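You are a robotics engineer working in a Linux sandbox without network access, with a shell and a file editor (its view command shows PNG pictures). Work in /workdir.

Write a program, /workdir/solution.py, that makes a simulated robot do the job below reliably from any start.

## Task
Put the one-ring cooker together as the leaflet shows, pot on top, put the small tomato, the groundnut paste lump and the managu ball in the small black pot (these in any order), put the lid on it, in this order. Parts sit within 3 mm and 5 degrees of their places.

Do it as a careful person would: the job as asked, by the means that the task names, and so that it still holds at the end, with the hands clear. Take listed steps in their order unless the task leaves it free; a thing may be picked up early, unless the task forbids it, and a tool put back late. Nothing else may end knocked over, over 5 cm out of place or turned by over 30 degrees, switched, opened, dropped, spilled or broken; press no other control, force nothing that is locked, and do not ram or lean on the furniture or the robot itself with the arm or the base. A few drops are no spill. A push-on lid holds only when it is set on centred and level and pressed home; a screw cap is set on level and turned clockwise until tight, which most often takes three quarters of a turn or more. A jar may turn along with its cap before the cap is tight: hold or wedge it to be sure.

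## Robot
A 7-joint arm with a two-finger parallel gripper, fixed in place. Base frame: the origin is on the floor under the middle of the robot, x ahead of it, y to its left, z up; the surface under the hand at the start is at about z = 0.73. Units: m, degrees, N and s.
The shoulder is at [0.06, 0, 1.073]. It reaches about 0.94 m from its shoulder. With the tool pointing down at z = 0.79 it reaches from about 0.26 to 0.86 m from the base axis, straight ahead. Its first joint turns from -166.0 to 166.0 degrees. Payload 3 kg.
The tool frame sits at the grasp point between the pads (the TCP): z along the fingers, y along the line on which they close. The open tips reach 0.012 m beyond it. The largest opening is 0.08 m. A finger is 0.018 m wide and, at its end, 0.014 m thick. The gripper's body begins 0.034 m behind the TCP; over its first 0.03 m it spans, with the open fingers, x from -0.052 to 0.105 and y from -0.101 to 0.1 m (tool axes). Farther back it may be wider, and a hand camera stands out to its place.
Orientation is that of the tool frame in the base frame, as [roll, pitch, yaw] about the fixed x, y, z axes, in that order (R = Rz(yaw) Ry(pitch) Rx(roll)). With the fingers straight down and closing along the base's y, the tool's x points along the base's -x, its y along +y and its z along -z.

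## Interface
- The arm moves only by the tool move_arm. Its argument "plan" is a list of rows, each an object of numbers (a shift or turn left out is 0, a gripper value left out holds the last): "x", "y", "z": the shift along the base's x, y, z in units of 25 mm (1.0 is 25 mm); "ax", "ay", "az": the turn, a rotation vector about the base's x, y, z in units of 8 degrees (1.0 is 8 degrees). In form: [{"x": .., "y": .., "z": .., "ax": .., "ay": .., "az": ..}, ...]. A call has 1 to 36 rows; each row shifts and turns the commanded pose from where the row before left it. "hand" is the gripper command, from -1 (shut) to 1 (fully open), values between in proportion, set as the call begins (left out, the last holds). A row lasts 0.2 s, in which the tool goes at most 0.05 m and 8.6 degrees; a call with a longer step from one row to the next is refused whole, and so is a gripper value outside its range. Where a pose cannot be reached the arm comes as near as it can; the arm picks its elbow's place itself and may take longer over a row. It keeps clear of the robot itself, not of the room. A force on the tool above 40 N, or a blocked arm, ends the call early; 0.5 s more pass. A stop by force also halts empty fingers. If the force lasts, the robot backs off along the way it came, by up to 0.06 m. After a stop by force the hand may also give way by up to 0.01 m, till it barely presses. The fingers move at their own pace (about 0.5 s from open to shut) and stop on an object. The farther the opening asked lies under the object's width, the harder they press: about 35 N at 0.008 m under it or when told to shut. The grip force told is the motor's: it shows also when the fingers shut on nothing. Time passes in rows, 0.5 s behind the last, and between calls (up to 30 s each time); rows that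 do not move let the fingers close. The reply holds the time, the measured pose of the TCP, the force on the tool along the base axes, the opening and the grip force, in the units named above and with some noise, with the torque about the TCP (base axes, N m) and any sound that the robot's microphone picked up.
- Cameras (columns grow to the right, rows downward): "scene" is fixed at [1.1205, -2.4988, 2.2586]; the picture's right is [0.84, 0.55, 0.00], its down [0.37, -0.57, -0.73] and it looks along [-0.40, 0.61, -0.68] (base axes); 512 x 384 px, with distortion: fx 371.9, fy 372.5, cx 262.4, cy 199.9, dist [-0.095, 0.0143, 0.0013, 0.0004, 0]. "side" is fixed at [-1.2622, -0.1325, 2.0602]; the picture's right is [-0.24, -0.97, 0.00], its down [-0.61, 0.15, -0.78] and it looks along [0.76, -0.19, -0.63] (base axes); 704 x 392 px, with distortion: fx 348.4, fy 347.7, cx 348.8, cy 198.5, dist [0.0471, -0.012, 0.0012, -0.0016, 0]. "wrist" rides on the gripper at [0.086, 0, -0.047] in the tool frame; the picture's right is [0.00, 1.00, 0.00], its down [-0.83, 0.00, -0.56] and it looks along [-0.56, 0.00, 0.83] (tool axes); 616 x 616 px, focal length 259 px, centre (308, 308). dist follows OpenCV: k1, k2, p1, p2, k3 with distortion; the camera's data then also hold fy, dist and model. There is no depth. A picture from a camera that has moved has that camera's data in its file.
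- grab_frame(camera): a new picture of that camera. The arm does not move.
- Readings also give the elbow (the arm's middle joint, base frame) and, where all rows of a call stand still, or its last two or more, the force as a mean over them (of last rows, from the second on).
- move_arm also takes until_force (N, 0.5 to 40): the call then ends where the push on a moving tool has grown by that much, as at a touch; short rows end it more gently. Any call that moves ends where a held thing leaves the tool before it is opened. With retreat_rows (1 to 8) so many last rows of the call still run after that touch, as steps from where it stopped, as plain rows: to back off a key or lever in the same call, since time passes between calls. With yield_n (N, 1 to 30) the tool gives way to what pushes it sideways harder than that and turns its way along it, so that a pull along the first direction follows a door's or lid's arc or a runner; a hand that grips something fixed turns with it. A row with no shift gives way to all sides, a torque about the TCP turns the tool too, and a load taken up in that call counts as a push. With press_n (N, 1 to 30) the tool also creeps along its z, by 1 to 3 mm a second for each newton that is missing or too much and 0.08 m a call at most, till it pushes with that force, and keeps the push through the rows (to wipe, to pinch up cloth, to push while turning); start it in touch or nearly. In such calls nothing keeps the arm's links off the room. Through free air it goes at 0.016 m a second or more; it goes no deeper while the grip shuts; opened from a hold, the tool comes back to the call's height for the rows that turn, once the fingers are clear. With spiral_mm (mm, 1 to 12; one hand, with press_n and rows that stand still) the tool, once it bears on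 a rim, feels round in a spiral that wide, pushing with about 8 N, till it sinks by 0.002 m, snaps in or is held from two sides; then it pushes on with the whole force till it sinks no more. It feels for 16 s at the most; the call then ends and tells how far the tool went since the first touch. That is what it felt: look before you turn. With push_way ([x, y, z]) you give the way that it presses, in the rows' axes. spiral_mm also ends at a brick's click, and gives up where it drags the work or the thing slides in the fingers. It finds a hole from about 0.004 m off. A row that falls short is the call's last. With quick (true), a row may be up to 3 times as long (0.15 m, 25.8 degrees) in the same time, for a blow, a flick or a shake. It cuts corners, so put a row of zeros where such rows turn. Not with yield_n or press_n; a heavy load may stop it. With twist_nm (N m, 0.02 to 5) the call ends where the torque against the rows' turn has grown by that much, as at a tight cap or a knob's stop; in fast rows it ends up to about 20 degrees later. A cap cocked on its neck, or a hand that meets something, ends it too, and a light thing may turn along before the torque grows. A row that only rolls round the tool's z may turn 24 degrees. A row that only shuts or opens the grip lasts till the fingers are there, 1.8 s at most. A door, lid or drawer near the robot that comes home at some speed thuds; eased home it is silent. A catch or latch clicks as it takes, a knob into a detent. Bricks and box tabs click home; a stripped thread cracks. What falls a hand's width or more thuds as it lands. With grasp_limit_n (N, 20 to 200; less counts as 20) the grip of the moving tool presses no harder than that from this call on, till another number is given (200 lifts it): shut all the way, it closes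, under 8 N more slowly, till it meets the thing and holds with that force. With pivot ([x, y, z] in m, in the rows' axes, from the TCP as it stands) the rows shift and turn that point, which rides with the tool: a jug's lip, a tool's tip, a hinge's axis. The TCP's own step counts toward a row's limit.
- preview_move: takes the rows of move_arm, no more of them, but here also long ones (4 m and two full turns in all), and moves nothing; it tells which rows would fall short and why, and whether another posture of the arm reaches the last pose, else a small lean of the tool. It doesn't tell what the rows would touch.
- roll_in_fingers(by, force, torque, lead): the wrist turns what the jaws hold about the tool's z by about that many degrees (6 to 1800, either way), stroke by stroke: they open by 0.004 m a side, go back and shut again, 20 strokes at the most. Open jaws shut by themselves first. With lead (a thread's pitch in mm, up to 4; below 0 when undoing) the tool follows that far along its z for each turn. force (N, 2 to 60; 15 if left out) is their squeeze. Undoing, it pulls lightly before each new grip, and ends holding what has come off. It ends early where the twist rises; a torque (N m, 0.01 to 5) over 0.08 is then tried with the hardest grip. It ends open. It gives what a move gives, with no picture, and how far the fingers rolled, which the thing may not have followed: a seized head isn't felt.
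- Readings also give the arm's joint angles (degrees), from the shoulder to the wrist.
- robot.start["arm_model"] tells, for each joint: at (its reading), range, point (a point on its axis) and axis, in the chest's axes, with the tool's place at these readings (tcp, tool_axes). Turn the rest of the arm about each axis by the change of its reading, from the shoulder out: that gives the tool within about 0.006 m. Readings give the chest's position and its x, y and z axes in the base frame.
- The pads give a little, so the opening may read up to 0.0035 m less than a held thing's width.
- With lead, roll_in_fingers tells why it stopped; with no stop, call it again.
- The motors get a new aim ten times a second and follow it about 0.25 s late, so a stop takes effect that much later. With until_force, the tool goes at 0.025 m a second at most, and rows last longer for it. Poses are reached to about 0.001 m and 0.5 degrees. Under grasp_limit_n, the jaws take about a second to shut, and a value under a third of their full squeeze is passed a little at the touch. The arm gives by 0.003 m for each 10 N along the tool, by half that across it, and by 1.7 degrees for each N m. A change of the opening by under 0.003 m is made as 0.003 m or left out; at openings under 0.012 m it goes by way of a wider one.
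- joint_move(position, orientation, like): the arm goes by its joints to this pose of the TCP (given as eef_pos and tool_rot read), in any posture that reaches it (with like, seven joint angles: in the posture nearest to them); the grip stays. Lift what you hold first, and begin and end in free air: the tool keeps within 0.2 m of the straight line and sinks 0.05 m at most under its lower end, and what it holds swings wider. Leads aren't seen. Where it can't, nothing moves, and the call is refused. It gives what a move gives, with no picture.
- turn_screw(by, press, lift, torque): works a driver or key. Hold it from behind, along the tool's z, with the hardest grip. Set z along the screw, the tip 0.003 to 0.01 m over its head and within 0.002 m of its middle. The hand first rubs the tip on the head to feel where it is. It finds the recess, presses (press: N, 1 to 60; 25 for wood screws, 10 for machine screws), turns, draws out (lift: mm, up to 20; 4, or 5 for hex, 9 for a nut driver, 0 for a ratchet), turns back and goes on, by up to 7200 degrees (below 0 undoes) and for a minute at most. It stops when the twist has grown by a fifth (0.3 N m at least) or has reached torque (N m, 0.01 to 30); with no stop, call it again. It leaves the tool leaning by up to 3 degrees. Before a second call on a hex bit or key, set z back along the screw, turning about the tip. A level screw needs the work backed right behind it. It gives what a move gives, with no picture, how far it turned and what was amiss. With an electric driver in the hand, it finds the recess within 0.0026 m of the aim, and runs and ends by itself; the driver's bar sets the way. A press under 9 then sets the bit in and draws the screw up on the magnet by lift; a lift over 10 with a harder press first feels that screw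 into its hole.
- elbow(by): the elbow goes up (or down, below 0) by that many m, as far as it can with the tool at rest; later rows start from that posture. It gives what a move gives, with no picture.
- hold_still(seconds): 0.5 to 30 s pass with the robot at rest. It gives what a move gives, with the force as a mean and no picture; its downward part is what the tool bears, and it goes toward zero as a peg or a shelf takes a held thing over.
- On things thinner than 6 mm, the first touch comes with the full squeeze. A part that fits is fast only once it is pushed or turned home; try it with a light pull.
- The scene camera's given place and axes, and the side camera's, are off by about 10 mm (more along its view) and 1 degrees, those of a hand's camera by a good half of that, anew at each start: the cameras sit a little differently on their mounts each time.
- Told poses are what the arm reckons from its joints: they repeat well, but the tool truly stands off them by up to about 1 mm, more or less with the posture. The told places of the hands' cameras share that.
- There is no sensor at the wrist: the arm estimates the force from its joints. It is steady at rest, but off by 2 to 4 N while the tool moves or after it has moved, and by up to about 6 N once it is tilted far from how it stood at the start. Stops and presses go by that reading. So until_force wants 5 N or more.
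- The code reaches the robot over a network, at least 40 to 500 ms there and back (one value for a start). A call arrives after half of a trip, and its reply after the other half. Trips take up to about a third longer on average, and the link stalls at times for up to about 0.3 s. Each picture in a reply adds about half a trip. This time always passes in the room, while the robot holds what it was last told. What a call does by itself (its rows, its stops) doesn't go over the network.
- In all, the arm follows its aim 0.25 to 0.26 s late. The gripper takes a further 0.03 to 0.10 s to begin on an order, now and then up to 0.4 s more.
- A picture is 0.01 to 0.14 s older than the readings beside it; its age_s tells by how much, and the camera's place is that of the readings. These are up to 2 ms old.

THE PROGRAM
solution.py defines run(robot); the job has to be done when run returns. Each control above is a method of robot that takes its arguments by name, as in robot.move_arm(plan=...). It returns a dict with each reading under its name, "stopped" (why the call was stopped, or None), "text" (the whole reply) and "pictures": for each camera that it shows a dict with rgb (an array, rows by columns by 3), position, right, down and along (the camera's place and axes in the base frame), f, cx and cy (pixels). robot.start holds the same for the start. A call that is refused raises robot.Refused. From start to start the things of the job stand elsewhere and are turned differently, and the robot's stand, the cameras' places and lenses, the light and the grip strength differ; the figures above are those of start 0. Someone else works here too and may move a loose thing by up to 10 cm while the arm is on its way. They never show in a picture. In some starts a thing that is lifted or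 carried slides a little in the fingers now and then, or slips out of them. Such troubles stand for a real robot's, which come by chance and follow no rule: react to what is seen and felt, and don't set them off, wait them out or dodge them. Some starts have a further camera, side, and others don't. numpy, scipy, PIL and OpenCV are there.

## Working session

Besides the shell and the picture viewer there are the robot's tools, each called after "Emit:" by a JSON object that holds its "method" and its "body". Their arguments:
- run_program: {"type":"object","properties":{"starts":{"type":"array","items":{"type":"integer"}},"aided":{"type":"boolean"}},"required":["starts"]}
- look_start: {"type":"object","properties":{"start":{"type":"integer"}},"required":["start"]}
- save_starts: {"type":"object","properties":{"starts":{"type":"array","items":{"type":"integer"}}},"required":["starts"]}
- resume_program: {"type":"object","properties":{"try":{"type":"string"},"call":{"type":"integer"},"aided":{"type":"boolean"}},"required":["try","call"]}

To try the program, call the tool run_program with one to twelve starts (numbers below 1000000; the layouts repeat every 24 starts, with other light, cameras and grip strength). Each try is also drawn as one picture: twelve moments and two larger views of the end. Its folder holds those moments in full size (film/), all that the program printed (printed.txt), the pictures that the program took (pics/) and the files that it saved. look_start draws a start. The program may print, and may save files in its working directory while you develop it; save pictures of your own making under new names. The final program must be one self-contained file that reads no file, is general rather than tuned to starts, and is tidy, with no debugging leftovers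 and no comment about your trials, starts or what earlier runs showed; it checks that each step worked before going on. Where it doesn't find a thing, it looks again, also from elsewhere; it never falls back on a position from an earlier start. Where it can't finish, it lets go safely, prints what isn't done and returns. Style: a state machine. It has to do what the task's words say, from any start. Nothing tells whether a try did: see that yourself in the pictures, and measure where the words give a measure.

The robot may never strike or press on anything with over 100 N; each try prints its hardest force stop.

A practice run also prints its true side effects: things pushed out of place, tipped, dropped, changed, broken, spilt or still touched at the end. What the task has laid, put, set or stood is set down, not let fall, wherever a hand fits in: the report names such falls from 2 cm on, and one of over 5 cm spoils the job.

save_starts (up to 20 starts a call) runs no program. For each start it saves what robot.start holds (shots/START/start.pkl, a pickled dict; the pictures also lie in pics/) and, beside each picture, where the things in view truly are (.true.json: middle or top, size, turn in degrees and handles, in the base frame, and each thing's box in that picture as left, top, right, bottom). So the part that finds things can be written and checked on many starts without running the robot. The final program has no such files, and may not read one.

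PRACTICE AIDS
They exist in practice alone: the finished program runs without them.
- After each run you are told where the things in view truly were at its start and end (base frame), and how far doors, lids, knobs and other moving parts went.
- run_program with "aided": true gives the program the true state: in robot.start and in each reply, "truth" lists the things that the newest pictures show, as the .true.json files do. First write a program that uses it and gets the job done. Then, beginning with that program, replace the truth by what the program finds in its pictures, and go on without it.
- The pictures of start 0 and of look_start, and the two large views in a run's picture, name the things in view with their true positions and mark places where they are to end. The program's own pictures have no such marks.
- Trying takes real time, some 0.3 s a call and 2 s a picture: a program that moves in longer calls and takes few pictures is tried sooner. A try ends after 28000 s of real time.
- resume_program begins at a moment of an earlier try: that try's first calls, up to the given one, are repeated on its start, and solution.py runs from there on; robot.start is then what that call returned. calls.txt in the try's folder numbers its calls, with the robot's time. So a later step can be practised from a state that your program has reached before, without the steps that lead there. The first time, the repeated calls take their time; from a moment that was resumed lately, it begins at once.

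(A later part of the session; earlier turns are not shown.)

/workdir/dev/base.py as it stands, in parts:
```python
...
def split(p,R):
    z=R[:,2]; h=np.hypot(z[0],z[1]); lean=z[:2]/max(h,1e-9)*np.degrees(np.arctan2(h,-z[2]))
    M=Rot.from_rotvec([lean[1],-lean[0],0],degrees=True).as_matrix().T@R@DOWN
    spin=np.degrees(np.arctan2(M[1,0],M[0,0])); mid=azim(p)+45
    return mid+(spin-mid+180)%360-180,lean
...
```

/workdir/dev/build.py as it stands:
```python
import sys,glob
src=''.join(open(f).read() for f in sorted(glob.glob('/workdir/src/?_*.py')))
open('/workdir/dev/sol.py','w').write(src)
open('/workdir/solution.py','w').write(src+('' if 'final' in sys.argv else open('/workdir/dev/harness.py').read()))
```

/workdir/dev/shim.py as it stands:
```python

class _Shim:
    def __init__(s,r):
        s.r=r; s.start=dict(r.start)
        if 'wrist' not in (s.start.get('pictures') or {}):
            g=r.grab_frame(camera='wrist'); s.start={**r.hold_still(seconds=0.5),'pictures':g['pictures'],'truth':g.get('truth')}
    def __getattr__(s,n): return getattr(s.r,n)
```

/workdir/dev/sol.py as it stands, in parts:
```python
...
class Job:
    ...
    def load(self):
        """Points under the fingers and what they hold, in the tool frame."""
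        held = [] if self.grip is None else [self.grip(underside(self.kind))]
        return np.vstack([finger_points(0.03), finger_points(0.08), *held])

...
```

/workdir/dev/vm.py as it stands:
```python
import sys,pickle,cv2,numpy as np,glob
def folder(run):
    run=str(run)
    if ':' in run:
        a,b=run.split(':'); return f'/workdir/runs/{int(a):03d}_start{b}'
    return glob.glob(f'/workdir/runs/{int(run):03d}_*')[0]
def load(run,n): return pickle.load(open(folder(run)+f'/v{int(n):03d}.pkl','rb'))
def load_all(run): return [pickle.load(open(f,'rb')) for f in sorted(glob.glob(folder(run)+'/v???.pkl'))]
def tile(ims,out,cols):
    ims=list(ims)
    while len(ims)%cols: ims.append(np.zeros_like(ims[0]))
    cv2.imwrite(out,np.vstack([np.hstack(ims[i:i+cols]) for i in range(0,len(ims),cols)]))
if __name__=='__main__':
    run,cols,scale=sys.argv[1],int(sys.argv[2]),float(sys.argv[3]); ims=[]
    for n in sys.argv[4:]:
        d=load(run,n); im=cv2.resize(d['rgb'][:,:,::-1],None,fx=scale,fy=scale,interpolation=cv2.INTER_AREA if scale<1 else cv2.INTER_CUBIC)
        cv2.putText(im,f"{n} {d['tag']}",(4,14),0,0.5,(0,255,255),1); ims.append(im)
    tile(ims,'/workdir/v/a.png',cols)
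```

```bash
cd /workdir && cut -c1-170 runs/113_start2004/calls.txt | head -30; wc -l runs/113_start2004/calls.txt; cat runs/113_start2004/printed.txt; cat dev/harness.py; cat dev/resume.py | head -60
```

```text
1 2.2 s move_arm
2 5.2 s move_arm
3 5.5 s grab_frame
4 8.3 s move_arm
5 8.5 s grab_frame
6 11.2 s move_arm
7 11.4 s grab_frame
8 14.2 s move_arm
9 14.4 s grab_frame
10 21.2 s move_arm
11 21.4 s grab_frame
12 24.4 s move_arm
13 24.6 s grab_frame
14 27.6 s move_arm
15 27.8 s grab_frame
16 31.5 s move_arm
17 31.7 s grab_frame
18 38.1 s move_arm
19 38.3 s grab_frame
20 49.9 s move_arm
21 50.1 s grab_frame
22 52.4 s move_arm
23 52.6 s grab_frame
24 56.1 s move_arm
25 57.6 s move_arm
26 60.1 s move_arm
27 62.1 s move_arm
28 66.3 s move_arm
29 66.5 s grab_frame
30 68.1 s move_arm
280 runs/113_start2004/calls.txt
The cooker is built, the pot is filled and covered.


# ================================================================== development harness
import sys, pickle, time, traceback
_NAMES={'one-ring cooker':COOKER,'burner crown':CROWN,'little burner cap':CAP,'square pan support':SUPPORT,'small black pot':POT,'steel pot lid':LID,'small tomato':TOMATO,'groundnut paste lump':PASTE,'managu ball':MANAGU}
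class _Spy:
    def __init__(s,robot):
        s.r=robot; s.start=robot.start; s.Refused=robot.Refused; s.n=0; s.rec=[]; s.truth={}; s.keep(robot.start,'start',{})
    def keep(s,r,name,kw):
        d={k:v for k,v in r.items() if k not in('pictures','arm_model')}
        d['pictures']={c:{k:v for k,v in p.items() if k!='rgb'} for c,p in (r.get('pictures') or {}).items()}
        s.rec.append((name,d))
        s.fresh=set()
        for t in (r.get('truth') or []) if d['pictures'] else []:
            if t['name'] in _NAMES and 'centre' in t: s.truth[_NAMES[t['name']]]=t; s.fresh.add(_NAMES[t['name']])
    def __getattr__(s,name):
        def call(**kw):
            r=getattr(s.r,name)(**kw); s.n+=1; s.keep(r,name,kw)
            if name=='grab_frame': print(f'  #{s.n} PIC')
            else:
                t=Pose(np.array(r['eef_pos']),Rotation.from_euler('xyz',r['tool_rot'],degrees=True).as_matrix()); c=course(t)
                print(f"  #{s.n} {r['time_s']}s n{len(kw.get('plan',[]))}",{k:round(v,3) for k,v in kw.items() if k!='plan' and np.isscalar(v)} or '',r['eef_pos'],f"s{c[3]-c[0]:.0f} p{c[4]:.1f} r{c[5]:.1f} w{r['opening']} g{r['finger_force']} F{r['force']}",('STOP '+r['stopped'][:70]) if r['stopped'] else '', ' '.join('STOP '+l for l in r['text'].split('\n') if 'leant' in l or 'sound' in l or 'thud' in l), f"el{swivel(t,np.array(r['elbow'])):.0f}" if name=='elbow' or abs(swivel(t,np.array(r['elbow'])))>25 else '', r.get('sound') or r.get('sounds') or '')
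            return r
        return call
def _p(p): return f"{np.round(p.p,4).tolist()} y{p.yaw:.1f} t{p.tilt:.1f}"
def _err(job,k):
    t=job.arm.robot.truth.get(k)
    if t is None or k not in job.poses or k not in job.arm.robot.fresh: return ''
    p=job.poses[k]; c=p([-0.002 if k is COOKER else 0,0,k.height/2 if k is not COOKER else 0.039])
    return f"err{np.round((c-t['centre'])*1000,1).tolist()} dy{wrap(p.yaw-t['yaw'],k.period or 15):.1f} tt{t['tilt']}"
def _ag(v,k,j): return '%.2f/%d'%agreement(v,k,j.poses)+' c%.2f'%paint_share(v,k,j.poses[k])
def _wrap(name,after):
    f=getattr(Job,name)
    def g(self,*a,**kw):
        t=time.process_time(); r=f(self,*a,**kw); after(self,a,r,time.process_time()-t); return r
    setattr(Job,name,g)
def _state(name):
    def after(j,a,r,t):
        print(f"== {name} {j.kind.name if j.kind else ''} -> {r.name} cpu{t:.1f}")
        if name=='survey':
            pickle.dump((j.lens.mount.p,j.lens.mount.R,j.lens.table,j.arm.bias,{k.name:(p.p,p.R) for k,p in j.poses.items()},np.packbits(j.clutter.filled),j.clutter.seen,j.workplace()),open('survey.pkl','wb'))
            print('bias',np.round(j.arm.bias*1000,2),np.round((j.arm.mount.p-CAMERA)*1000,2))
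            print('mount',np.round(j.lens.mount.p*1000,2),np.round(Rotation.from_matrix(j.lens.mount.R).as_rotvec(degrees=True),2))
            j.arm.robot.fresh=set(j.arm.robot.truth)
            for k,p in j.poses.items(): print('   ',k.name,_p(p),_err(j,k))
    _wrap(name,after)
for _s in State:
    if _s is not State.END: _state(_s.name.lower())
_wrap('track',lambda j,a,r,t:print('   track',a[1].name,r,_p(j.poses[a[1]]),_ag(a[0],a[1],j),_err(j,a[1])))
_wrap('locate',lambda j,a,r,t:print('   locate',a[1].name,r,*((_p(j.poses[a[1]]),_ag(a[0],a[1],j),_err(j,a[1])) if r else ())))
_wrap('measure',lambda j,a,r,t:[print('   measure',k.name,_p(j.poses[k]),_ag(a[0],k,j),_err(j,k)) for k in a[1]])
_wrap('still_held',lambda j,a,r,t:print('   held',r,_p(j.poses[j.kind]),'slid',np.round((j.grip.p-j.way.grip.p)*1000,1),_ag([a[0]],j.kind,j),_err(j,j.kind)))
_wrap('seated',lambda j,a,r,t:print('   seated',a[0].name,r,np.round((j.poses[a[0]].p-seat(a[0],j.poses,0).p)*1000,1),_p(j.poses[a[0]])))
_wrap('plan',lambda j,a,r,t:print('   plan',r and (np.round(course(j.poses[j.kind]@r.hand),3).tolist(),round(float(j.terrain(j.kind).cost(j.poses[j.kind]@r.hand,r.opening)),2),r.drag),f'cpu{t:.1f}'))
def run(robot):
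    out=sys.stdout; sys.stdout=open('log.txt','w',buffering=1); spy=_Spy(robot); job=Job(spy)
    try: job.run()
    except Exception: traceback.print_exc(file=sys.stdout); print('CRASH',file=out)
    pickle.dump(spy.rec,open('rec.pkl','wb')); sys.stdout=out
    print('done',len(job.done),'calls',spy.n,{f'{s.name}:{k.name if k else ""}':n for (s,k),n in job.visits.items() if n>1 and s in VISITS or s in(State.SEARCH,State.RECOVER,State.NUDGE)})
"""resume.py RUN ndone probe.py : solution.py = src + harness + embedded survey + probe"""
import sys,zlib,base64,subprocess
from vm import folder
subprocess.run(['python3','/workdir/dev/build.py'])
blob=base64.b64encode(zlib.compress(open(folder(sys.argv[1])+'/survey.pkl','rb').read())).decode()
open('/workdir/solution.py','a').write(open('/workdir/dev/shim.py').read()+f'''
import zlib,base64
def resumed(robot):
    spy=_Spy(_Shim(robot)); j=Job(spy); K={{k.name:k for k in _NAMES.values()}}
    raw=zlib.decompress(base64.b64decode({blob!r})); open('survey.pkl','wb').write(raw)
    mp,mR,table,bias,P,bits,seen,centre=pickle.loads(raw)
    j.lens.mount=Pose(mp,mR); j.lens.table=table; j.lens.calibrated=True
    j.poses={{K[k]:Pose(*v) for k,v in P.items()}}; j.clutter=Clutter(centre)
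    j.clutter.filled=np.unpackbits(bits)[:j.clutter.filled.size].reshape(j.clutter.filled.shape)>0; j.clutter.seen=seen
    for k in JOB[:{sys.argv[2]}]:
        if k not in FOODS: j.poses[k]=seat(k,j.poses,0)
        j.done.append(k)
    j.kind=JOB[{sys.argv[2]}]
    return j
def run(robot):
    out=sys.stdout; sys.stdout=open('log.txt','w',buffering=1); j=resumed(robot)
    def say(*a): print(*a,file=out); print('>>',*a)
    try: probe(j,say)
    except Exception: traceback.print_exc(file=out)
    pickle.dump(j.arm.robot.rec,open('rec.pkl','wb')); sys.stdout=out
def tru(j,k):
    j.arm.picture(j.lens); t=j.arm.robot.truth.get(k)
    return (t['centre'],t['tilt']) if k in j.arm.robot.fresh else None
'''+open(sys.argv[3]).read())
```

```bash
cd /workdir && cat > dev/t_calls.py <<'E'
import sys,json,glob,os,numpy as np
d='/workdir/runs/'+sys.argv[1]
L=[l.split() for l in open(d+'/calls.txt')]
t0=0; out=[]
for l in L:
    n=int(l[0]); t=float(l[1]); name=l[3]
    if name=='grab_frame':
        for k in (n+1,n,n+2):
            f=f'{d}/pics/{k:03d}_wrist.json'
            if os.path.exists(f):
                j=json.load(open(f)); break
        print(' '.join(out),f'| #{n} PIC',np.round(j['position'],3).tolist(),np.round(j['along'],2).tolist()); out=[]
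    else: out.append(f"{'' if name=='move_arm' else name[0]}{t-t0:.1f}")
    t0=t
print(' '.join(out))
E
python3 dev/t_calls.py 113_start2004; echo; python3 dev/t_calls.py 113_start2010; grep -n "40 N" runs/*/log.txt | cut -c1-260
```

```text
2.2 3.0 | #3 PIC [0.241, -0.316, 1.167] [0.28, -0.49, -0.83]
2.8 | #5 PIC [0.105, -0.362, 1.167] [0.07, -0.56, -0.83]
2.7 | #7 PIC [0.296, -0.278, 1.167] [0.36, -0.43, -0.83]
2.8 | #9 PIC [0.296, -0.278, 1.167] [0.36, -0.43, -0.83]
6.8 | #11 PIC [0.408, -0.106, 1.166] [0.54, -0.16, -0.82]
3.0 | #13 PIC [0.778, -0.365, 1.144] [-0.06, 0.03, -1.0]
3.0 | #15 PIC [0.579, -0.616, 1.144] [-0.05, 0.06, -1.0]
3.7 | #17 PIC [0.298, -0.768, 1.143] [-0.03, 0.06, -1.0]
6.4 | #19 PIC [0.298, -0.768, 1.143] [-0.03, 0.06, -1.0]
11.6 | #21 PIC [0.431, -0.655, 0.995] [0.36, 0.43, -0.82]
2.3 | #23 PIC [0.61, -0.439, 0.995] [-0.36, -0.43, -0.83]
3.5 1.5 2.5 2.0 4.2 | #29 PIC [0.7, -0.357, 0.814] [-0.26, -0.71, -0.65]
1.6 | #31 PIC [0.7, -0.357, 0.814] [-0.26, -0.71, -0.65]
3.0 3.9 1.4 2.5 1.7 2.3 e1.3 | #39 PIC [0.458, -0.469, 0.886] [0.47, -0.59, -0.65]
3.7 | #41 PIC [0.458, -0.469, 0.886] [0.47, -0.59, -0.65]
6.6 e1.2 2.1 | #45 PIC [0.458, -0.469, 0.886] [0.47, -0.59, -0.65]
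2.3 | #47 PIC [0.458, -0.469, 0.886] [0.47, -0.59, -0.65]
3.6 1.4 2.5 2.1 5.7 1.7 | #54 PIC [0.458, -0.469, 0.886] [0.47, -0.59, -0.65]
3.0 1.3 3.3 1.5 2.5 1.7 2.9 e1.2 | #63 PIC [0.458, -0.469, 0.886] [0.47, -0.59, -0.65]
4.0 | #65 PIC [0.458, -0.469, 0.886] [0.47, -0.59, -0.65]
4.9 | #67 PIC [0.458, -0.469, 0.886] [0.47, -0.59, -0.65]
2.3 | #69 PIC [0.53, -0.57, 0.969] [0.06, -0.14, -0.99]
3.6 1.4 1.0 2.3 2.1 5.7 1.3 | #77 PIC [0.53, -0.57, 0.969] [0.06, -0.14, -0.99]
3.3 4.1 1.5 2.4 1.7 2.4 | #84 PIC [0.45, -0.602, 0.946] [0.43, 0.36, -0.83]
4.0 | #86 PIC [0.42, -0.221, 0.918] [0.38, 0.42, -0.83]
4.1 | #88 PIC [0.42, -0.221, 0.858] [0.38, 0.42, -0.83]
2.2 | #90 PIC [0.42, -0.221, 0.858] [0.38, 0.42, -0.83]
3.6 1.5 2.5 2.0 5.1 | #96 PIC [0.42, -0.221, 0.858] [0.38, 0.42, -0.83]
2.4 | #98 PIC [0.49, -0.572, 0.927] [0.4, 0.4, -0.83]
3.8 3.5 1.5 2.5 1.7 2.3 | #105 PIC [0.41, -0.635, 1.017] [0.43, 0.36, -0.83]
4.0 | #107 PIC [0.41, -0.635, 1.017] [0.43, 0.36, -0.83]
4.4 1.9 | #110 PIC [0.402, -0.464, 1.019] [0.46, -0.32, -0.83]
2.1 | #112 PIC [0.086, -0.556, 0.936] [0.52, 0.22, -0.83]
3.5 1.3 1.3 1.3 1.3 1.4 1.5 1.3 1.3 h1.2 h1.1 h1.2 1.5 1.2 1.4 h1.2 h1.2 h1.2 1.4 1.3 1.3 h1.2 h1.1 h1.2 1.7 1.2 1.3 h1.2 h1.1 h1.2 2.1 h1.2 h1.2 h1.2 2.1 5.8 1.3 | #150 PIC [0.086, -0.556, 0.936] [0.52, 0.22, -0.83]
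3.7 1.8 | #153 PIC [0.086, -0.556, 0.936] [0.52, 0.22, -0.83]
3.8 3.1 1.5 2.5 1.7 2.8 e1.0 | #161 PIC [0.086, -0.556, 0.936] [0.52, 0.22, -0.83]
4.4 e1.3 1.8 | #165 PIC [0.086, -0.556, 0.936] [0.52, 0.22, -0.83]
2.3 | #167 PIC [0.086, -0.556, 0.936] [0.52, 0.22, -0.83]
3.5 1.5 1.3 1.3 1.4 h1.1 h1.2 h1.2 1.3 1.3 1.2 h1.2 h1.1 h1.2 1.3 1.2 1.3 h1.2 h1.2 h1.2 1.3 1.2 1.3 h1.2 h1.1 h1.2 1.5 1.2 1.3 h1.2 h1.2 h1.1 2.1 h1.1 h1.2 h1.2 2.0 6.7 1.2 | #207 PIC [0.086, -0.556, 0.936] [0.52, 0.22, -0.83]
3.8 3.1 1.3 2.5 1.7 4.2 | #214 PIC [0.086, -0.556, 0.936] [0.52, 0.22, -0.83]
4.4 1.9 | #217 PIC [0.086, -0.556, 0.936] [0.52, 0.22, -0.83]
2.1 | #219 PIC [0.086, -0.556, 0.936] [0.52, 0.22, -0.83]
3.5 1.3 1.5 1.5 1.5 h1.2 h1.1 h1.2 1.5 2.0 h1.1 h1.2 h1.2 1.5 1.7 h1.1 h1.2 h1.1 1.5 1.2 h1.2 h1.1 h1.2 2.1 h1.2 h1.1 h1.2 2.1 5.8 1.3 | #250 PIC [0.503, -0.555, 1.124] [0.06, 0.04, -1.0]
3.7 3.1 1.5 2.5 1.7 2.6 | #257 PIC [0.208, -0.428, 0.848] [0.56, 0.0, -0.83]
5.8 1.9 | #260 PIC [0.208, -0.428, 0.848] [0.56, 0.0, -0.83]
2.1 | #262 PIC [0.208, -0.428, 0.848] [0.56, 0.0, -0.83]
3.5 1.5 2.5 2.1 5.4 | #268 PIC [0.208, -0.428, 0.848] [0.56, 0.0, -0.83]
3.0 3.9 1.7 2.5 1.7 2.3 | #275 PIC [0.208, -0.428, 0.848] [0.56, 0.0, -0.83]
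3.8 e1.0 | #278 PIC [0.208, -0.428, 0.848] [0.56, 0.0, -0.83]
1.8 3.5

2.2 3.2 | #3 PIC [0.242, 0.316, 1.167] [0.28, 0.49, -0.82]
4.2 | #5 PIC [0.423, 0.017, 1.166] [0.56, 0.03, -0.83]
2.9 | #7 PIC [0.356, 0.213, 1.167] [0.45, 0.33, -0.83]
2.8 | #9 PIC [0.356, 0.213, 1.167] [0.45, 0.33, -0.83]
6.8 | #11 PIC [0.193, 0.339, 1.168] [0.21, 0.52, -0.83]
3.2 | #13 PIC [0.503, 0.726, 1.142] [-0.03, -0.06, -1.0]
3.3 | #15 PIC [0.752, 0.498, 1.144] [-0.06, -0.05, -1.0]
3.8 | #17 PIC [0.891, 0.188, 1.143] [-0.07, -0.02, -1.0]
6.5 | #19 PIC [0.891, 0.188, 1.143] [-0.07, -0.02, -1.0]
11.2 e1.7 | #22 PIC [0.578, 0.542, 0.995] [0.41, -0.39, -0.82]
2.2 | #24 PIC [0.578, 0.542, 0.995] [0.41, -0.39, -0.82]
3.5 1.6 2.5 2.1 4.6 | #30 PIC [0.505, 0.621, 0.814] [0.49, -0.58, -0.66]
1.7 | #32 PIC [0.505, 0.621, 0.814] [0.49, -0.58, -0.66]
1.6 | #34 PIC [0.505, 0.621, 0.814] [0.49, -0.58, -0.66]
3.1 2.9 1.8 | #38 PIC [0.599, 0.405, 0.885] [0.69, 0.32, -0.65]
3.0 | #40 PIC [0.596, 0.412, 0.888] [0.71, 0.25, -0.66]
3.8 | #42 PIC [0.595, 0.418, 0.886] [0.72, 0.21, -0.66]
2.4 3.2 e1.2 | #46 PIC [0.594, 0.416, 0.882] [0.72, 0.22, -0.65]
1.6 | #48 PIC [0.594, 0.416, 0.882] [0.72, 0.22, -0.65]
1.6 | #50 PIC [0.513, 0.379, 1.06] [0.53, 0.2, -0.83]
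1.7 2.7 3.6 1.6 2.5 1.7 2.3 | #58 PIC [0.692, 0.348, 0.887] [-0.04, 0.75, -0.66]
4.0 | #60 PIC [0.694, 0.349, 0.887] [-0.07, 0.75, -0.66]
7.2 | #62 PIC [0.685, 0.348, 0.886] [0.01, 0.76, -0.66]
5.4 | #64 PIC [0.685, 0.348, 0.886] [0.01, 0.76, -0.66]
6.3 e1.2 | #67 PIC [0.685, 0.348, 0.886] [0.01, 0.76, -0.66]
2.1 | #69 PIC [0.685, 0.348, 0.886] [0.01, 0.76, -0.66]
6.6 | #71 PIC [0.67, 0.355, 0.933] [0.1, 0.56, -0.82]
2.4 | #73 PIC [0.67, 0.355, 0.933] [0.1, 0.56, -0.82]
3.6 1.3 1.5 2.5 2.1 5.2 | #80 PIC [0.666, 0.441, 1.107] [-0.3, 0.47, -0.83]
3.0 1.3 3.8 1.3 2.5 1.7 1.9 | #88 PIC [0.535, 0.64, 0.897] [-0.46, 0.32, -0.83]
4.1 | #90 PIC [0.535, 0.64, 0.897] [-0.46, 0.32, -0.83]
5.0 | #92 PIC [0.536, 0.638, 0.836] [-0.47, 0.32, -0.82]
2.2 | #94 PIC [0.536, 0.638, 0.836] [-0.47, 0.32, -0.82]
3.6 1.3 1.5 1.0 2.3 2.1 1.5 1.9 | #103 PIC [0.536, 0.638, 0.836] [-0.47, 0.32, -0.82]
2.0 2.7 | #106 PIC [0.536, 0.638, 0.836] [-0.47, 0.32, -0.82]
4.0 | #108 PIC [0.755, 0.388, 0.946] [-0.43, 0.36, -0.83]
4.0 | #110 PIC [0.755, 0.388, 0.946] [-0.43, 0.36, -0.83]
7.9 | #112 PIC [0.649, 0.363, 0.945] [0.23, 0.52, -0.82]
2.3 | #114 PIC [0.407, 0.475, 0.919] [-0.55, 0.1, -0.83]
4.0 1.5 2.5 2.1 5.6 1.3 | #121 PIC [0.407, 0.475, 0.919] [-0.55, 0.1, -0.83]
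3.4 4.4 1.5 2.5 1.7 2.6 | #128 PIC [0.407, 0.474, 0.96] [-0.56, 0.1, -0.82]
4.0 | #130 PIC [0.544, 0.425, 1.033] [-0.54, 0.17, -0.83]
4.6 | #132 PIC [0.36, 0.297, 1.033] [0.02, 0.56, -0.83]
2.4 | #134 PIC [0.186, 0.442, 1.033] [0.55, 0.12, -0.83]
3.7 1.3 1.5 2.5 2.2 5.4 | #141 PIC [0.186, 0.442, 1.033] [0.55, 0.12, -0.83]
2.7 | #143 PIC [0.186, 0.442, 1.033] [0.55, 0.12, -0.83]
4.0 3.9 1.5 2.5 1.7 2.4 | #150 PIC [0.186, 0.442, 1.033] [0.55, 0.12, -0.83]
4.2 | #152 PIC [0.186, 0.442, 1.033] [0.55, 0.12, -0.83]
5.3 2.0 | #155 PIC [0.736, 0.312, 1.017] [-0.2, 0.53, -0.82]
2.3 | #157 PIC [0.736, 0.312, 1.017] [-0.2, 0.53, -0.82]
3.7 1.3 1.3 1.3 1.6 1.3 1.3 1.3 h1.2 h1.2 h1.3 1.3 1.3 1.3 h1.2 h1.3 h1.2 1.5 1.5 1.3 h1.3 h1.2 h1.1 2.0 h1.2 h1.2 h1.2 2.1 5.3 1.3 | #188 PIC [0.388, 0.272, 0.847] [0.56, 0.1, -0.82]
3.8 3.2 1.6 2.5 1.7 6.3 | #195 PIC [0.388, 0.272, 0.847] [0.56, 0.1, -0.82]
6.2 1.9 | #198 PIC [0.388, 0.272, 0.847] [0.56, 0.1, -0.82]
2.4 | #200 PIC [0.388, 0.272, 0.847] [0.56, 0.1, -0.82]
3.6 1.5 1.6 1.3 1.3 h1.2 h1.3 h1.2 1.5 1.3 1.3 h1.3 h1.2 h1.2 1.5 1.3 1.3 h1.3 h1.2 h1.2 1.3 1.3 1.3 h1.3 h1.2 h1.2 2.1 h1.2 h1.2 h1.2 1.9 1.4 1.3 1.3 h1.2 h1.2 h1.3 1.9 h1.2 h1.2 h1.3 2.1 5.2 e1.0 1.3 | #246 PIC [0.388, 0.272, 0.847] [0.56, 0.1, -0.82]
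3.7 3.2 1.5 2.5 1.7 7.6 | #253 PIC [0.388, 0.272, 0.847] [0.56, 0.1, -0.82]
7.2 2.0 | #256 PIC [0.388, 0.272, 0.847] [0.56, 0.1, -0.82]
2.2 | #258 PIC [0.388, 0.272, 0.847] [0.56, 0.1, -0.82]
3.6 1.3 1.5 1.6 1.5 h1.2 h1.2 h1.2 1.5 1.5 h1.3 h1.2 h1.2 1.5 1.5 h1.3 h1.1 h1.3 1.5 1.5 h1.3 h1.2 h1.2 1.3 1.5 h1.2 h1.2 h1.2 2.2 h1.2 h1.2 h1.2 2.1 1.4 1.5 h1.2 h1.2 h1.2 1.9 h1.2 h1.3 h1.2 2.1 6.3 1.3 | #304 PIC [0.388, 0.272, 0.847] [0.56, 0.1, -0.82]
3.8 3.3 1.5 2.5 1.7 4.3 | #311 PIC [0.388, 0.272, 0.847] [0.56, 0.1, -0.82]
9.6 e1.0 | #314 PIC [0.388, 0.272, 0.847] [0.56, 0.1, -0.82]
5.4 | #316 PIC [0.388, 0.272, 0.847] [0.56, 0.1, -0.82]
5.4 1.3 | #319 PIC [0.388, 0.272, 0.847] [0.56, 0.1, -0.82]
2.4 | #321 PIC [0.388, 0.272, 0.847] [0.56, 0.1, -0.82]
2.6 1.3 4.0 1.5 8.0 1.3 2.1 2.9 | #330 PIC [0.388, 0.272, 0.847] [0.56, 0.1, -0.82]
1.9 | #332 PIC [0.388, 0.272, 0.847] [0.56, 0.1, -0.82]
2.3 | #334 PIC [0.388, 0.272, 0.847] [0.56, 0.1, -0.82]
3.7 1.3 1.3 2.7 2.1 5.2 | #341 PIC [0.388, 0.272, 0.847] [0.56, 0.1, -0.82]
3.1 4.0 1.5 2.6 1.7 2.5 | #348 PIC [0.388, 0.272, 0.847] [0.56, 0.1, -0.82]
3.8 | #350 PIC [0.388, 0.272, 0.847] [0.56, 0.1, -0.82]
1.9 3.9
runs/006_start2/log.txt:30:go [0.8742 0.3059 0.756 ] err [16.4  4.6 71.2] 3.2 stopped in row 2: the force on the tool passed its limit at 40 N (the  F [-0.1, -1.0, 1.8] M [0.22, -0.02, 0.28] g 0.0082 0.1 [   7   77   25   48  -42   22 -161] 47.2
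runs/006_start2/log.txt:56:go [0.565 0.265 0.78 ] err [-0.9  0.3  8.1] 0.4 stopped in row 1: the force on the tool passed its limit at 40 N (the  F [-0.4, 0.9, -0.2] M [-0.1, -0.01, 0.04] g 0.03 0.1 [ 20  32   8 122  -8  28  33] 82.7
runs/006_start2/log.txt:206:go [ 0.571 -0.037  0.77 ] err [0.3 1.2 3.9] 0.3 stopped in row 1: the force on the tool passed its limit at 40 N (the  F [0.8, -0.2, 0.0] M [0.09, 0.01, 0.1] g 0.0701 0.1 [-12  28   6 133  -9  19 -92] 259.5
runs/007_start26/log.txt:199:go [ 0.571 -0.037  0.8  ] err [ 0.8 -0.1 72.5] 0.2 stopped in row 4: the force on the tool passed its limit at 40 N (the  F [1.3, -0.2, 1.1] M [-0.07, 0.16, 0.01] g 0.0699 0.0 [ -5  13   1 135  -1  32 -98] 237.5
runs/007_start26/log.txt:201:go [ 0.571 -0.037  0.77 ] err [-0.5  0.3 27.5] 0.1 stopped in row 3: the force on the tool passed its limit at 40 N (the  F [0.2, -0.6, 1.8] M [0.05, 0.15, 0.08] g 0.0699 0.0 [ -5  24   1 134  -1  22 -98] 239.0
runs/007_start26/log.txt:202:go [ 0.571 -0.037  0.76 ] err [ 2.6  0.  31.7] 3.4 stopped in row 1: the force on the tool passed its limit at 40 N (the  F [0.8, -0.5, -0.1] M [-0.02, 0.17, -0.08] g 0.0699 0.0 [ -6  25   2 136  -1  16 -99] 240.0
runs/009_start50/log.txt:90:DOWN [ 0.573 -0.038  0.759] err [ 1.  -0.2  1.1] 0.1 stopped in row 3: the force on the tool passed its limit at 40 N (the  F [-0.4, 0.2, 1.0] M [0.02, -0.16, -0.06] g 0.041 1.7 [  12   31  -14  132   22   19 -100] 130.5
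runs/057_start129/log.txt:169:  #93 207.0s n3 {'hand': -1.0} [0.5913, 0.203, 0.7704] s-16 p0.2 r0.0 w0.0163 g0.9 F[-0.5, 0.9, 2.5] STOP stopped in row 1: the force on the tool passed its limit at 40 N (the    
runs/057_start130/log.txt:181:  #100 221.0s n3 {'hand': -1.0} [0.6195, -0.2265, 0.7712] s72 p-0.0 r0.0 w0.0058 g30.3 F[0.5, -0.1, 0.0] STOP stopped in row 1: the force on the tool passed its limit at 40 N (the    
runs/073_start147/log.txt:143:  #76 170.8s n8 {'hand': -1.0, 'grasp_limit_n': 100} [0.5841, 0.2542, 0.771] s-13 p-0.2 r-0.3 w0.0058 g43.7 F[-0.4, 1.9, -1.5] STOP stopped in row 1: the force on the tool passed its limit at 40 N (the    
runs/084_start156/log.txt:164:  #93 212.9s n8 {'hand': -1.0, 'grasp_limit_n': 100} [0.4772, -0.1583, 0.771] s68 p-0.3 r-0.0 w0.0059 g26.2 F[1.1, 0.9, -0.2] STOP stopped in row 1: the force on the tool passed its limit at 40 N (the    
runs/097_start170/log.txt:148:  #82 197.0s n8 {'hand': -1.0, 'grasp_limit_n': 100} [0.5643, 0.2664, 0.7703] s-28 p0.1 r0.1 w0.016 g0.8 F[0.0, 1.5, 0.3] STOP stopped in row 1: the force on the tool passed its limit at 40 N (the    
```

```bash
cd /workdir && for x in 073_start147:143 084_start156:164 097_start170:148; do f=${x%%:*}; n=${x##*:}; echo "== $f"; sed -n "$((n-7)),$((n+4))p" runs/$f/log.txt | cut -c1-230; done; python3 - <<'E'
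import pickle
for f,n in (('073_start147',76),('097_start170',82)):
    r=pickle.load(open(f'/workdir/runs/{f}/rec.pkl','rb'))
    print(r[n][1]['text'])
E
grep -n "SUPPORT" src/d_plan.py src/b_models.py
```

```text
== 073_start147
   track pan support True [0.5389, 0.2451, 0.73] y12.2 t0.0 0.96/973 c0.97 err[-0.1, 0.1, -0.0] dy0.2 tt0
  #73 165.8s n6 {'hand': -0.35} [0.5843, 0.2536, 0.8106] s-14 p0.4 r0.1 w0.026 g0.0 F[-0.7, 0.5, 0.5]    
  #74 PIC
   locate cooker False
   track pan support True [0.5389, 0.245, 0.73] y12.2 t0.0 0.93/747 c0.97 err[-0.1, -0.0, -0.0] dy0.2 tt0
== approach pan support -> GRASP cpu1.3
  #75 169.8s n13 {'until_force': 8} [0.5842, 0.2543, 0.7707] s-14 p-0.2 r-0.4 w0.026 g0.1 F[-0.4, 2.7, -0.4]    
  #76 170.8s n8 {'hand': -1.0, 'grasp_limit_n': 100} [0.5841, 0.2542, 0.771] s-13 p-0.2 r-0.3 w0.0058 g43.7 F[-0.4, 1.9, -1.5] STOP stopped in row 1: the force on the tool passed its limit at 40 N (the    
== grasp pan support -> CARRY cpu0.0
  #77 172.8s n7  [0.5843, 0.2541, 0.7904] s-13 p-0.4 r-0.4 w0.0058 g44.3 F[0.3, 0.2, -3.3]    
  #78 178.3s n24  [0.7969, -0.0201, 0.8842] s2 p0.2 r0.0 w0.0058 g44.3 F[-1.4, 1.2, -3.7]    
  #79 179.6s n3  [0.7963, -0.0201, 0.8783] s2 p0.0 r0.1 w0.0058 g44.4 F[-1.6, 0.5, -4.0]    
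== 084_start156
  #88 205.6s n6 {'hand': -0.35} [0.4769, -0.1568, 0.8111] s68 p-0.3 r-0.1 w0.0265 g0.0 F[1.2, -2.1, -0.9]    
  #89 PIC
   track pan support True [0.4465, -0.1924, 0.73] y47.5 t0.0 0.97/831 c0.84 err[0.5, -1.4, -0.0] dy-0.5 tt0
== approach pan support -> GRASP cpu1.0
  #90 209.5s n13 {'until_force': 8} [0.4777, -0.1575, 0.7706] s68 p0.3 r0.3 w0.0265 g0.1 F[0.7, 0.1, 2.3]    
  #91 210.7s n3  [0.4777, -0.1576, 0.7707] s68 p0.2 r-0.2 w0.0265 g0.1 F[1.3, -0.7, 0.7]    
  #92 212.0s n3  [0.4771, -0.1583, 0.7709] s68 p-0.3 r-0.1 w0.0265 g0.0 F[0.4, -1.0, 0.6]    
  #93 212.9s n8 {'hand': -1.0, 'grasp_limit_n': 100} [0.4772, -0.1583, 0.771] s68 p-0.3 r-0.0 w0.0059 g26.2 F[1.1, 0.9, -0.2] STOP stopped in row 1: the force on the tool passed its limit at 40 N (the    
== grasp pan support -> CARRY cpu0.0
  #94 215.0s n7  [0.4767, -0.1579, 0.7912] s68 p-0.3 r-0.0 w0.006 g3.1 F[0.0, -0.5, -0.2]    
  #95 219.4s n25  [0.5535, -0.4292, 0.8826] s87 p-0.3 r-0.4 w0.0057 g0.1 F[-1.1, 0.0, -0.8] STOP stopped in row 20: the held thing left the tool; the commanded pose is   
== carry pan support -> RECOVER cpu0.1
== 097_start170
   track pan support True [0.6109, 0.2664, 0.73] y-0.3 t0.0 0.98/661 c0.94 err[0.9, 1.4, -0.0] dy-0.3 tt0
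  #78 190.1s n6 {'hand': -0.35} [0.5647, 0.2654, 0.8115] s-28 p-0.0 r-0.3 w0.0259 g0.0 F[0.3, 1.4, 1.0]    
  #79 PIC
   track pan support True [0.6106, 0.2666, 0.73] y-0.3 t0.0 0.97/513 c0.96 err[0.6, 1.6, 0.0] dy-0.3 tt0
== approach pan support -> GRASP cpu0.8
  #80 194.3s n13 {'until_force': 8} [0.5645, 0.2664, 0.7705] s-28 p0.0 r0.2 w0.0259 g0.2 F[0.6, 1.2, 2.8]    
  #81 195.9s n3 {'hand': -0.738} [0.5645, 0.2664, 0.7705] s-28 p0.0 r0.2 w0.011 g0.0 F[0.7, 1.0, 2.9]    
  #82 197.0s n8 {'hand': -1.0, 'grasp_limit_n': 100} [0.5643, 0.2664, 0.7703] s-28 p0.1 r0.1 w0.016 g0.8 F[0.0, 1.5, 0.3] STOP stopped in row 1: the force on the tool passed its limit at 40 N (the    
  #83 199.5s n8 {'hand': -1.0, 'grasp_limit_n': 100} [0.5643, 0.2663, 0.7709] s-28 p0.1 r0.0 w0.0058 g38.5 F[-0.9, 1.5, 1.5]    
== grasp pan support -> CARRY cpu0.0
  #84 201.7s n7  [0.5645, 0.2666, 0.7908] s-28 p-0.0 r-0.1 w0.0058 g38.3 F[-0.3, 0.9, -4.1]    
  #85 207.1s n22  [0.7042, -0.0201, 0.8832] s2 p-0.2 r0.4 w0.0058 g39.4 F[-1.3, 1.1, -2.8]    
time_s: 170.8
eef_pos: [0.5841, 0.2542, 0.771]
tool_rot: [179.7, 0.2, -167.4]
force: [-0.4, 1.9, -1.5]
mean force: [-0.75, 2.26, 1.09]
moment: [-0.16, -0.29, 0.06]
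opening: 0.0058
finger_force: 43.7
joint angles: [20.1, 35.1, 5.3, 118.5, -6.4, 26.3, 17.6]
elbow: [0.291, 0.093, 1.284]
joints allow a turn about the tool's z of: [140.0, -260.0]
chest position: [0.0001, 0.0, 1.0731]
chest axes: [[1.0, 0.0, 0.0], [0.0, 1.0, 0.0], [0.0, 0.0, 1.0]]
stops so far: 1, the hardest at 40 N
stopped in row 1: the force on the tool passed its limit at 40 N (the readings are from after the stop); the commanded pose is now the measured one
time_s: 197.0
eef_pos: [0.5643, 0.2664, 0.7703]
tool_rot: [-179.9, -0.1, 179.8]
force: [0.0, 1.5, 0.3]
mean force: [0.15, 0.21, 4.94]
moment: [-0.21, -0.03, 0.14]
opening: 0.016
finger_force: 0.8
joint angles: [40.9, 34.7, -11.9, 120.6, 15.3, 26.3, 17.5]
elbow: [0.2571, 0.1479, 1.287]
joints allow a turn about the tool's z of: [130.0, -270.0]
chest position: [0.0, 0.0, 1.0731]
chest axes: [[1.0, 0.0, 0.0], [0.0, 1.0, 0.0], [0.0, 0.0, 1.0]]
stops so far: 1, the hardest at 40 N
stopped in row 1: the force on the tool passed its limit at 40 N (the readings are from after the stop); the commanded pose is now the measured one
src/d_plan.py:253:            LID: [*pinches((0, 0, 0.030), 0.0225, 0.052, spins, pitches)], SUPPORT: [], POT: []}
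src/d_plan.py:261:        ways[SUPPORT] += pinches(0.046 * unit(side) + 0.036 * UP, 0, 0.026, (side, side + 180), pitches[1:7])
src/d_plan.py:292:SEATS = {CROWN: Seat((COOKER,), 0.062, 0, 15), CAP: Seat((CROWN,), 0.014), SUPPORT: Seat((COOKER,), DECK, 0, 90),
src/d_plan.py:293:         POT: Seat((COOKER, SUPPORT), 0.104, 90, 180), LID: Seat((POT,), 0.072)}
src/d_plan.py:295:              SUPPORT: 0.0055, POT: 0.005, LID: 0.031}
src/d_plan.py:329:SUPPORT_FRAME = np.vstack(around(4, lattice((0.082, 0.082), (-0.082, 0.082), 0, 0.005)))
src/d_plan.py:343:            return [(terrain.cost(tool, release_opening(SUPPORT)), tool) for tool in tools]
src/d_plan.py:350:            touches = terrain.shortfall(np.vstack(supports[0](SUPPORT_FRAME) + path)) > 0
src/b_models.py:110:SUPPORT = Kind(
src/b_models.py:138:JOB = (CROWN, CAP, SUPPORT, POT, *FOODS, LID)
```

```bash
cd /workdir && cat > dev/p_bar.py <<'E'
import numpy as np
from scipy.spatial.transform import Rotation
def run(robot):
    rng=np.random.default_rng(1)
    R=Rotation.from_euler('xyz',robot.start['tool_rot'],degrees=True).as_matrix(); y=R[:,1]
    g=lambda w: float(w/0.04-1)
    def op(w,**k): return robot.move_arm(plan=[{}]*3,hand=g(w),**k)
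    def sh(f): return robot.move_arm(plan=[{}]*8,hand=-1.0,grasp_limit_n=f)
    modes={'A':lambda:[op(.0105),sh(100)],
           'B':lambda:[op(.0105),sh(20),sh(100)],
           'C':lambda:[op(.0105),op(.0045),sh(100)],
           'D':lambda:[op(.013),sh(100)],
           'E':lambda:[op(.008),sh(100)]}
    res={m:[] for m in modes}; off=0
    for i in range(22):
        for m,f in modes.items():
            op(.026,grasp_limit_n=200)
            new=rng.uniform(-.002,.002); d=(new-off)*y/0.025; off=new
            robot.move_arm(plan=[dict(x=float(d[0]),y=float(d[1])),{},{}])
            rs=f()
            res[m].append(''.join('S' if r['stopped'] else '.' for r in rs))
            for r in rs:
                if r['stopped']: print(m,i,r['opening'],r['finger_force'],r['stopped'][:70])
    for m in res: print(m,' '.join(res[m]))
    op(.026)
E
cp dev/p_bar.py solution.py
```

```text
(no output)
```

Emit:
{"method": "resume_program", "body": {"try": "113_start2004", "call": 70}}

```text
start 2004: the program ran to its end; ended at 971 s after 485 calls; force stops 2, the hardest at 40 N; side effects: none; picture: runs/115_start2004/film.png
truly, at the start (base frame, m): burner crown middle [0.665, -0.447, 0.74], turned -179.0 degrees; little burner cap middle [0.822, -0.42, 0.737], turned 158.0 degrees; square pan support middle [0.446, -0.191, 0.753], turned 138.0 degrees; small black pot middle [0.195, -0.592, 0.769], turned 163.0 degrees; small tomato middle [0.262, -0.271, 0.757], turned 31.0 degrees; pot top [0.195, -0.592, 0.734], turned 163.0 degrees; groundnut paste lump middle [0.292, -0.428, 0.755], turned -79.0 degrees; managu ball middle [0.277, -0.348, 0.758], turned -79.0 degrees; steel pot lid middle [0.391, -0.747, 0.75], turned -135.0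 degrees; prep board middle [0.277, -0.35, 0.734], turned -79.0 degrees
truly, at the end (base frame, m): little burner cap middle [0.517, -0.545, 0.813], turned 143.0 degrees; square pan support middle [0.447, -0.191, 0.753], turned 137.0 degrees; small black pot middle [0.195, -0.592, 0.769], turned 163.0 degrees; small tomato middle [0.262, -0.271, 0.757], turned 31.0 degrees; groundnut paste lump middle [0.292, -0.428, 0.755], turned -79.0 degrees; managu ball middle [0.277, -0.348, 0.758], turned -79.0 degrees; steel pot lid middle [0.391, -0.747, 0.75], turned -135.0 degrees; upper burr middle [0.693, -0.106, 0.74], turned -135.0 degrees; crank grip middle [0.739, -0.187, 0.758], turned -135.0 degrees; prep board middle [0.277, -0.35, 0.734], turned -79.0 degrees; lower burr middle [0.757, -0.042, 0.737], turned -135.0 degrees; spacer collar middle [0.785, -0.141, 0.745], turned -135.0 degrees; feed worm middle [0.829, -0.097, 0.747], turned -135.0 degrees; one-ring cooker middle [0.515, -0.543, 0.769], turned -135.0 degrees; mill thumb nut middle [0.88, -0.152, 0.739], turned -135.0 degrees; spindle holder middle [0.909, -0.265, 0.752], turned -135.0 degrees
A 0 0.0131 4.2 stopped in row 1: the force on the tool passed its limit at 40 N (the 
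B 12 0.0061 5.1 stopped in row 1: the force on the tool passed its limit at 40 N (the 
A .S .. .. .. .. .. .. .. .. .. .. .. .. .. .. .. .. .. .. .. .. ..
B ... ... ... ... ... ... ... ... ... ... ... ... .S. ... ... ... ... ... ... ... ... ...
C ... ... ... ... ... ... ... ... ... ... ... ... ... ... ... ... ... ... ... ... ... ...
D .. .. .. .. .. .. .. .. .. .. .. .. .. .. .. .. .. .. .. .. .. ..
E .. .. .. .. .. .. .. .. .. .. .. .. .. .. .. .. .. .. .. .. .. ..
```

```bash
cd /workdir && cat > dev/p_bar.py <<'E'
import numpy as np
from scipy.spatial.transform import Rotation
def run(robot):
    rng=np.random.default_rng(2)
    R=Rotation.from_euler('xyz',robot.start['tool_rot'],degrees=True).as_matrix(); y=R[:,1]
    g=lambda w: float(w/0.04-1)
    def op(w,**k): return robot.move_arm(plan=[{}]*3,hand=g(w),**k)
    def sh(f): return robot.move_arm(plan=[{}]*8,hand=-1.0,grasp_limit_n=f)
    modes={'C':lambda:[op(.0105),op(.0045),sh(100)],
           'A':lambda:[op(.0105),sh(100)],
           'D':lambda:[op(.013),sh(100)],
           'E':lambda:[op(.007),sh(100)],
           'F':lambda:[op(.0045),sh(100)]}
    res={m:[] for m in modes}; off=0; yaw=0
    for i in range(50):
        for m,f in modes.items():
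            op(.026,grasp_limit_n=200)
            new=rng.uniform(-.002,.002); d=(new-off)*y/0.025; off=new
            ny=rng.uniform(-1.5,1.5); dy=(ny-yaw)/8; yaw=ny
            robot.move_arm(plan=[dict(x=float(d[0]),y=float(d[1]),az=float(dy)),{},{}])
            if i%2==0: robot.hold_still(seconds=4)
            rs=f()
            res[m].append(''.join('S' if r['stopped'] else '.' for r in rs))
            for r in rs:
                if r['stopped']: print(m,i,r['opening'],r['finger_force'],r['stopped'][:70])
    for m in res: print(m,' '.join(res[m]))
    op(.026)
E
cp dev/p_bar.py solution.py
```

```text
(no output)
```

Emit:
{"method": "resume_program", "body": {"try": "113_start2004", "call": 70}}

```text
start 2004: the program ran to its end; ended at 2485 s after 1176 calls; force stops 2, the hardest at 40 N; side effects: none; picture: runs/116_start2004/film.png
truly, at the start (base frame, m): burner crown middle [0.665, -0.447, 0.74], turned -179.0 degrees; little burner cap middle [0.822, -0.42, 0.737], turned 158.0 degrees; square pan support middle [0.446, -0.191, 0.753], turned 138.0 degrees; small black pot middle [0.195, -0.592, 0.769], turned 163.0 degrees; small tomato middle [0.262, -0.271, 0.757], turned 31.0 degrees; pot top [0.195, -0.592, 0.734], turned 163.0 degrees; groundnut paste lump middle [0.292, -0.428, 0.755], turned -79.0 degrees; managu ball middle [0.277, -0.348, 0.758], turned -79.0 degrees; steel pot lid middle [0.391, -0.747, 0.75], turned -135.0 degrees; prep board middle [0.277, -0.35, 0.734], turned -79.0 degrees
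truly, at the end (base frame, m): burner crown middle [0.517, -0.544, 0.802], turned -121.0 degrees; little burner cap middle [0.517, -0.545, 0.813], turned 143.0 degrees; square pan support middle [0.445, -0.193, 0.753], turned 137.0 degrees; small black pot middle [0.195, -0.592, 0.769], turned 163.0 degrees; small tomato middle [0.262, -0.271, 0.757], turned 31.0 degrees; groundnut paste lump middle [0.292, -0.428, 0.755], turned -79.0 degrees; managu ball middle [0.277, -0.348, 0.758], turned -79.0 degrees; steel pot lid middle [0.391, -0.747, 0.75], turned -135.0 degrees; upper burr middle [0.693, -0.106, 0.74], turned -135.0 degrees; crank grip middle [0.739, -0.187, 0.758], turned -135.0 degrees; prep board middle [0.277, -0.35, 0.734], turned -79.0 degrees; spacer collar middle [0.785, -0.141, 0.745], turned -135.0 degrees; feed worm middle [0.829, -0.097, 0.747], turned -135.0 degrees; mill thumb nut middle [0.832, -0.2, 0.739], turned -135.0 degrees; one-ring cooker middle [0.515, -0.543, 0.769], turned -135.0 degrees; mill thumb nut middle [0.88, -0.152, 0.739], turned -135.0 degrees
D 10 0.0059 25.3 stopped in row 1: the force on the tool passed its limit at 40 N (the 
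A 16 0.0059 24.6 stopped in row 1: the force on the tool passed its limit at 40 N (the 
C ... ... ... ... ... ... ... ... ... ... ... ... ... ... ... ... ... ... ... ... ... ... ... ... ... ... ... ... ... ... ... ... ... ... ... ... ... ... ... ... ... ... ... ... ... ... ... ... ... ...
A .. .. .. .. .. .. .. .. .. .. .. .. .. .. .. .. .S .. .. .. .. .. .. .. .. .. .. .. .. .. .. .. .. .. .. .. .. .. .. .. .. .. .. .. .. .. .. .. .. ..
D .. .. .. .. .. .. .. .. .. .. .S .. .. .. .. .. .. .. .. .. .. .. .. .. .. .. .. .. .. .. .. .. .. .. .. .. .. .. .. .. .. .. .. .. .. .. .. .. .. ..
E .. .. .. .. .. .. .. .. .. .. .. .. .. .. .. .. .. .. .. .. .. .. .. .. .. .. .. .. .. .. .. .. .. .. .. .. .. .. .. .. .. .. .. .. .. .. .. .. .. ..
F .. .. .. .. .. .. .. .. .. .. .. .. .. .. .. .. .. .. .. .. .. .. .. .. .. .. .. .. .. .. .. .. .. .. .. .. .. .. .. .. .. .. .. .. .. .. .. .. .. ..
```

```bash
cd /workdir && cat > dev/p_bar.py <<'E'
import numpy as np
from scipy.spatial.transform import Rotation
def run(robot):
    rng=np.random.default_rng(3)
    R=Rotation.from_euler('xyz',robot.start['tool_rot'],degrees=True).as_matrix(); y=R[:,1]
    g=lambda w: float(w/0.04-1)
    def op(w,**k): return robot.move_arm(plan=[{}]*3,hand=g(w),**k)
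    def sh(f): return robot.move_arm(plan=[{}]*8,hand=-1.0,grasp_limit_n=f)
    modes={'A':lambda:[op(.0105),sh(100)],
           'F':lambda:[op(.0045),sh(100)]}
    res={m:[] for m in modes}; off=0; yaw=0
    p0=np.array(robot.start['eef_pos']); p=p0; Rn=R
    for i in range(220):
        for m,f in modes.items():
            r=op(.026,grasp_limit_n=100)
            p=np.array(r['eef_pos']); Rn=Rotation.from_euler('xyz',r['tool_rot'],degrees=True).as_matrix()
            d=(p0+rng.uniform(-.002,.002)*y-p)/0.025
            a=(Rotation.from_euler('z',rng.uniform(-1.5,1.5),degrees=True)*Rotation.from_matrix(R@Rn.T)).as_rotvec(degrees=True)/8
            robot.move_arm(plan=[dict(zip(('x','y','z','ax','ay','az'),map(float,[*d,*a]))),{},{}])
            rs=f()
            res[m].append(any(r['stopped'] for r in rs))
            for k,r in enumerate(rs):
                if r['stopped']: print(m,i,k,r['opening'],r['finger_force'],r['stopped'][:70])
    for m in res: print(m,sum(res[m]),len(res[m]))
    op(.026)
E
cp dev/p_bar.py solution.py
```

```text
(no output)
```

Emit:
{"method": "resume_program", "body": {"try": "113_start2004", "call": 70}}

```text
start 2004: the program ran to its end; ended at 3099 s after 1761 calls; force stops 10, the hardest at 40 N; side effects: none; picture: runs/117_start2004/film.png
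truly, at the start (base frame, m): burner crown middle [0.665, -0.447, 0.74], turned -179.0 degrees; little burner cap middle [0.822, -0.42, 0.737], turned 158.0 degrees; square pan support middle [0.446, -0.191, 0.753], turned 138.0 degrees; small black pot middle [0.195, -0.592, 0.769], turned 163.0 degrees; small tomato middle [0.262, -0.271, 0.757], turned 31.0 degrees; pot top [0.195, -0.592, 0.734], turned 163.0 degrees; groundnut paste lump middle [0.292, -0.428, 0.755], turned -79.0 degrees; managu ball middle [0.277, -0.348, 0.758], turned -79.0 degrees; steel pot lid middle [0.391, -0.747, 0.75], turned -135.0 degrees; prep board middle [0.277, -0.35, 0.734], turned -79.0 degrees
truly, at the end (base frame, m): burner crown middle [0.517, -0.544, 0.802], turned -121.0 degrees; little burner cap middle [0.517, -0.545, 0.813], turned 143.0 degrees; square pan support middle [0.449, -0.191, 0.753], turned 137.0 degrees; small black pot middle [0.195, -0.592, 0.769], turned 163.0 degrees; small tomato middle [0.262, -0.271, 0.757], turned 31.0 degrees; groundnut paste lump middle [0.292, -0.428, 0.755], turned -79.0 degrees; managu ball middle [0.277, -0.348, 0.758], turned -79.0 degrees; steel pot lid middle [0.391, -0.747, 0.75], turned -135.0 degrees; upper burr middle [0.693, -0.106, 0.74], turned -135.0 degrees; crank grip middle [0.739, -0.187, 0.758], turned -135.0 degrees; prep board middle [0.277, -0.35, 0.734], turned -79.0 degrees; spacer collar middle [0.785, -0.141, 0.745], turned -135.0 degrees; feed worm middle [0.829, -0.097, 0.747], turned -135.0 degrees; mill thumb nut middle [0.832, -0.2, 0.739], turned -135.0 degrees; one-ring cooker middle [0.515, -0.543, 0.769], turned -135.0 degrees; mill thumb nut middle [0.88, -0.152, 0.739], turned -135.0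 degrees
A 13 1 0.0059 24.8 stopped in row 1: the force on the tool passed its limit at 40 N (the 
F 26 0 0.0059 24.3 stopped in row 1: the force on the tool passed its limit at 40 N (the 
F 85 0 0.0095 0.0 stopped in row 1: the force on the tool passed its limit at 40 N (the 
A 116 1 0.0076 3.9 stopped in row 1: the force on the tool passed its limit at 40 N (the 
A 118 1 0.0059 25.0 stopped in row 1: the force on the tool passed its limit at 40 N (the 
A 141 1 0.0099 3.3 stopped in row 1: the force on the tool passed its limit at 40 N (the 
A 154 1 0.0146 2.7 stopped in row 1: the force on the tool passed its limit at 40 N (the 
A 170 1 0.0059 25.2 stopped in row 1: the force on the tool passed its limit at 40 N (the 
F 189 0 0.0059 25.0 stopped in row 2: the force on the tool passed its limit at 40 N (the 
F 214 0 0.0119 0.0 stopped in row 1: the force on the tool passed its limit at 40 N (the 
A 6 220
F 4 220
```

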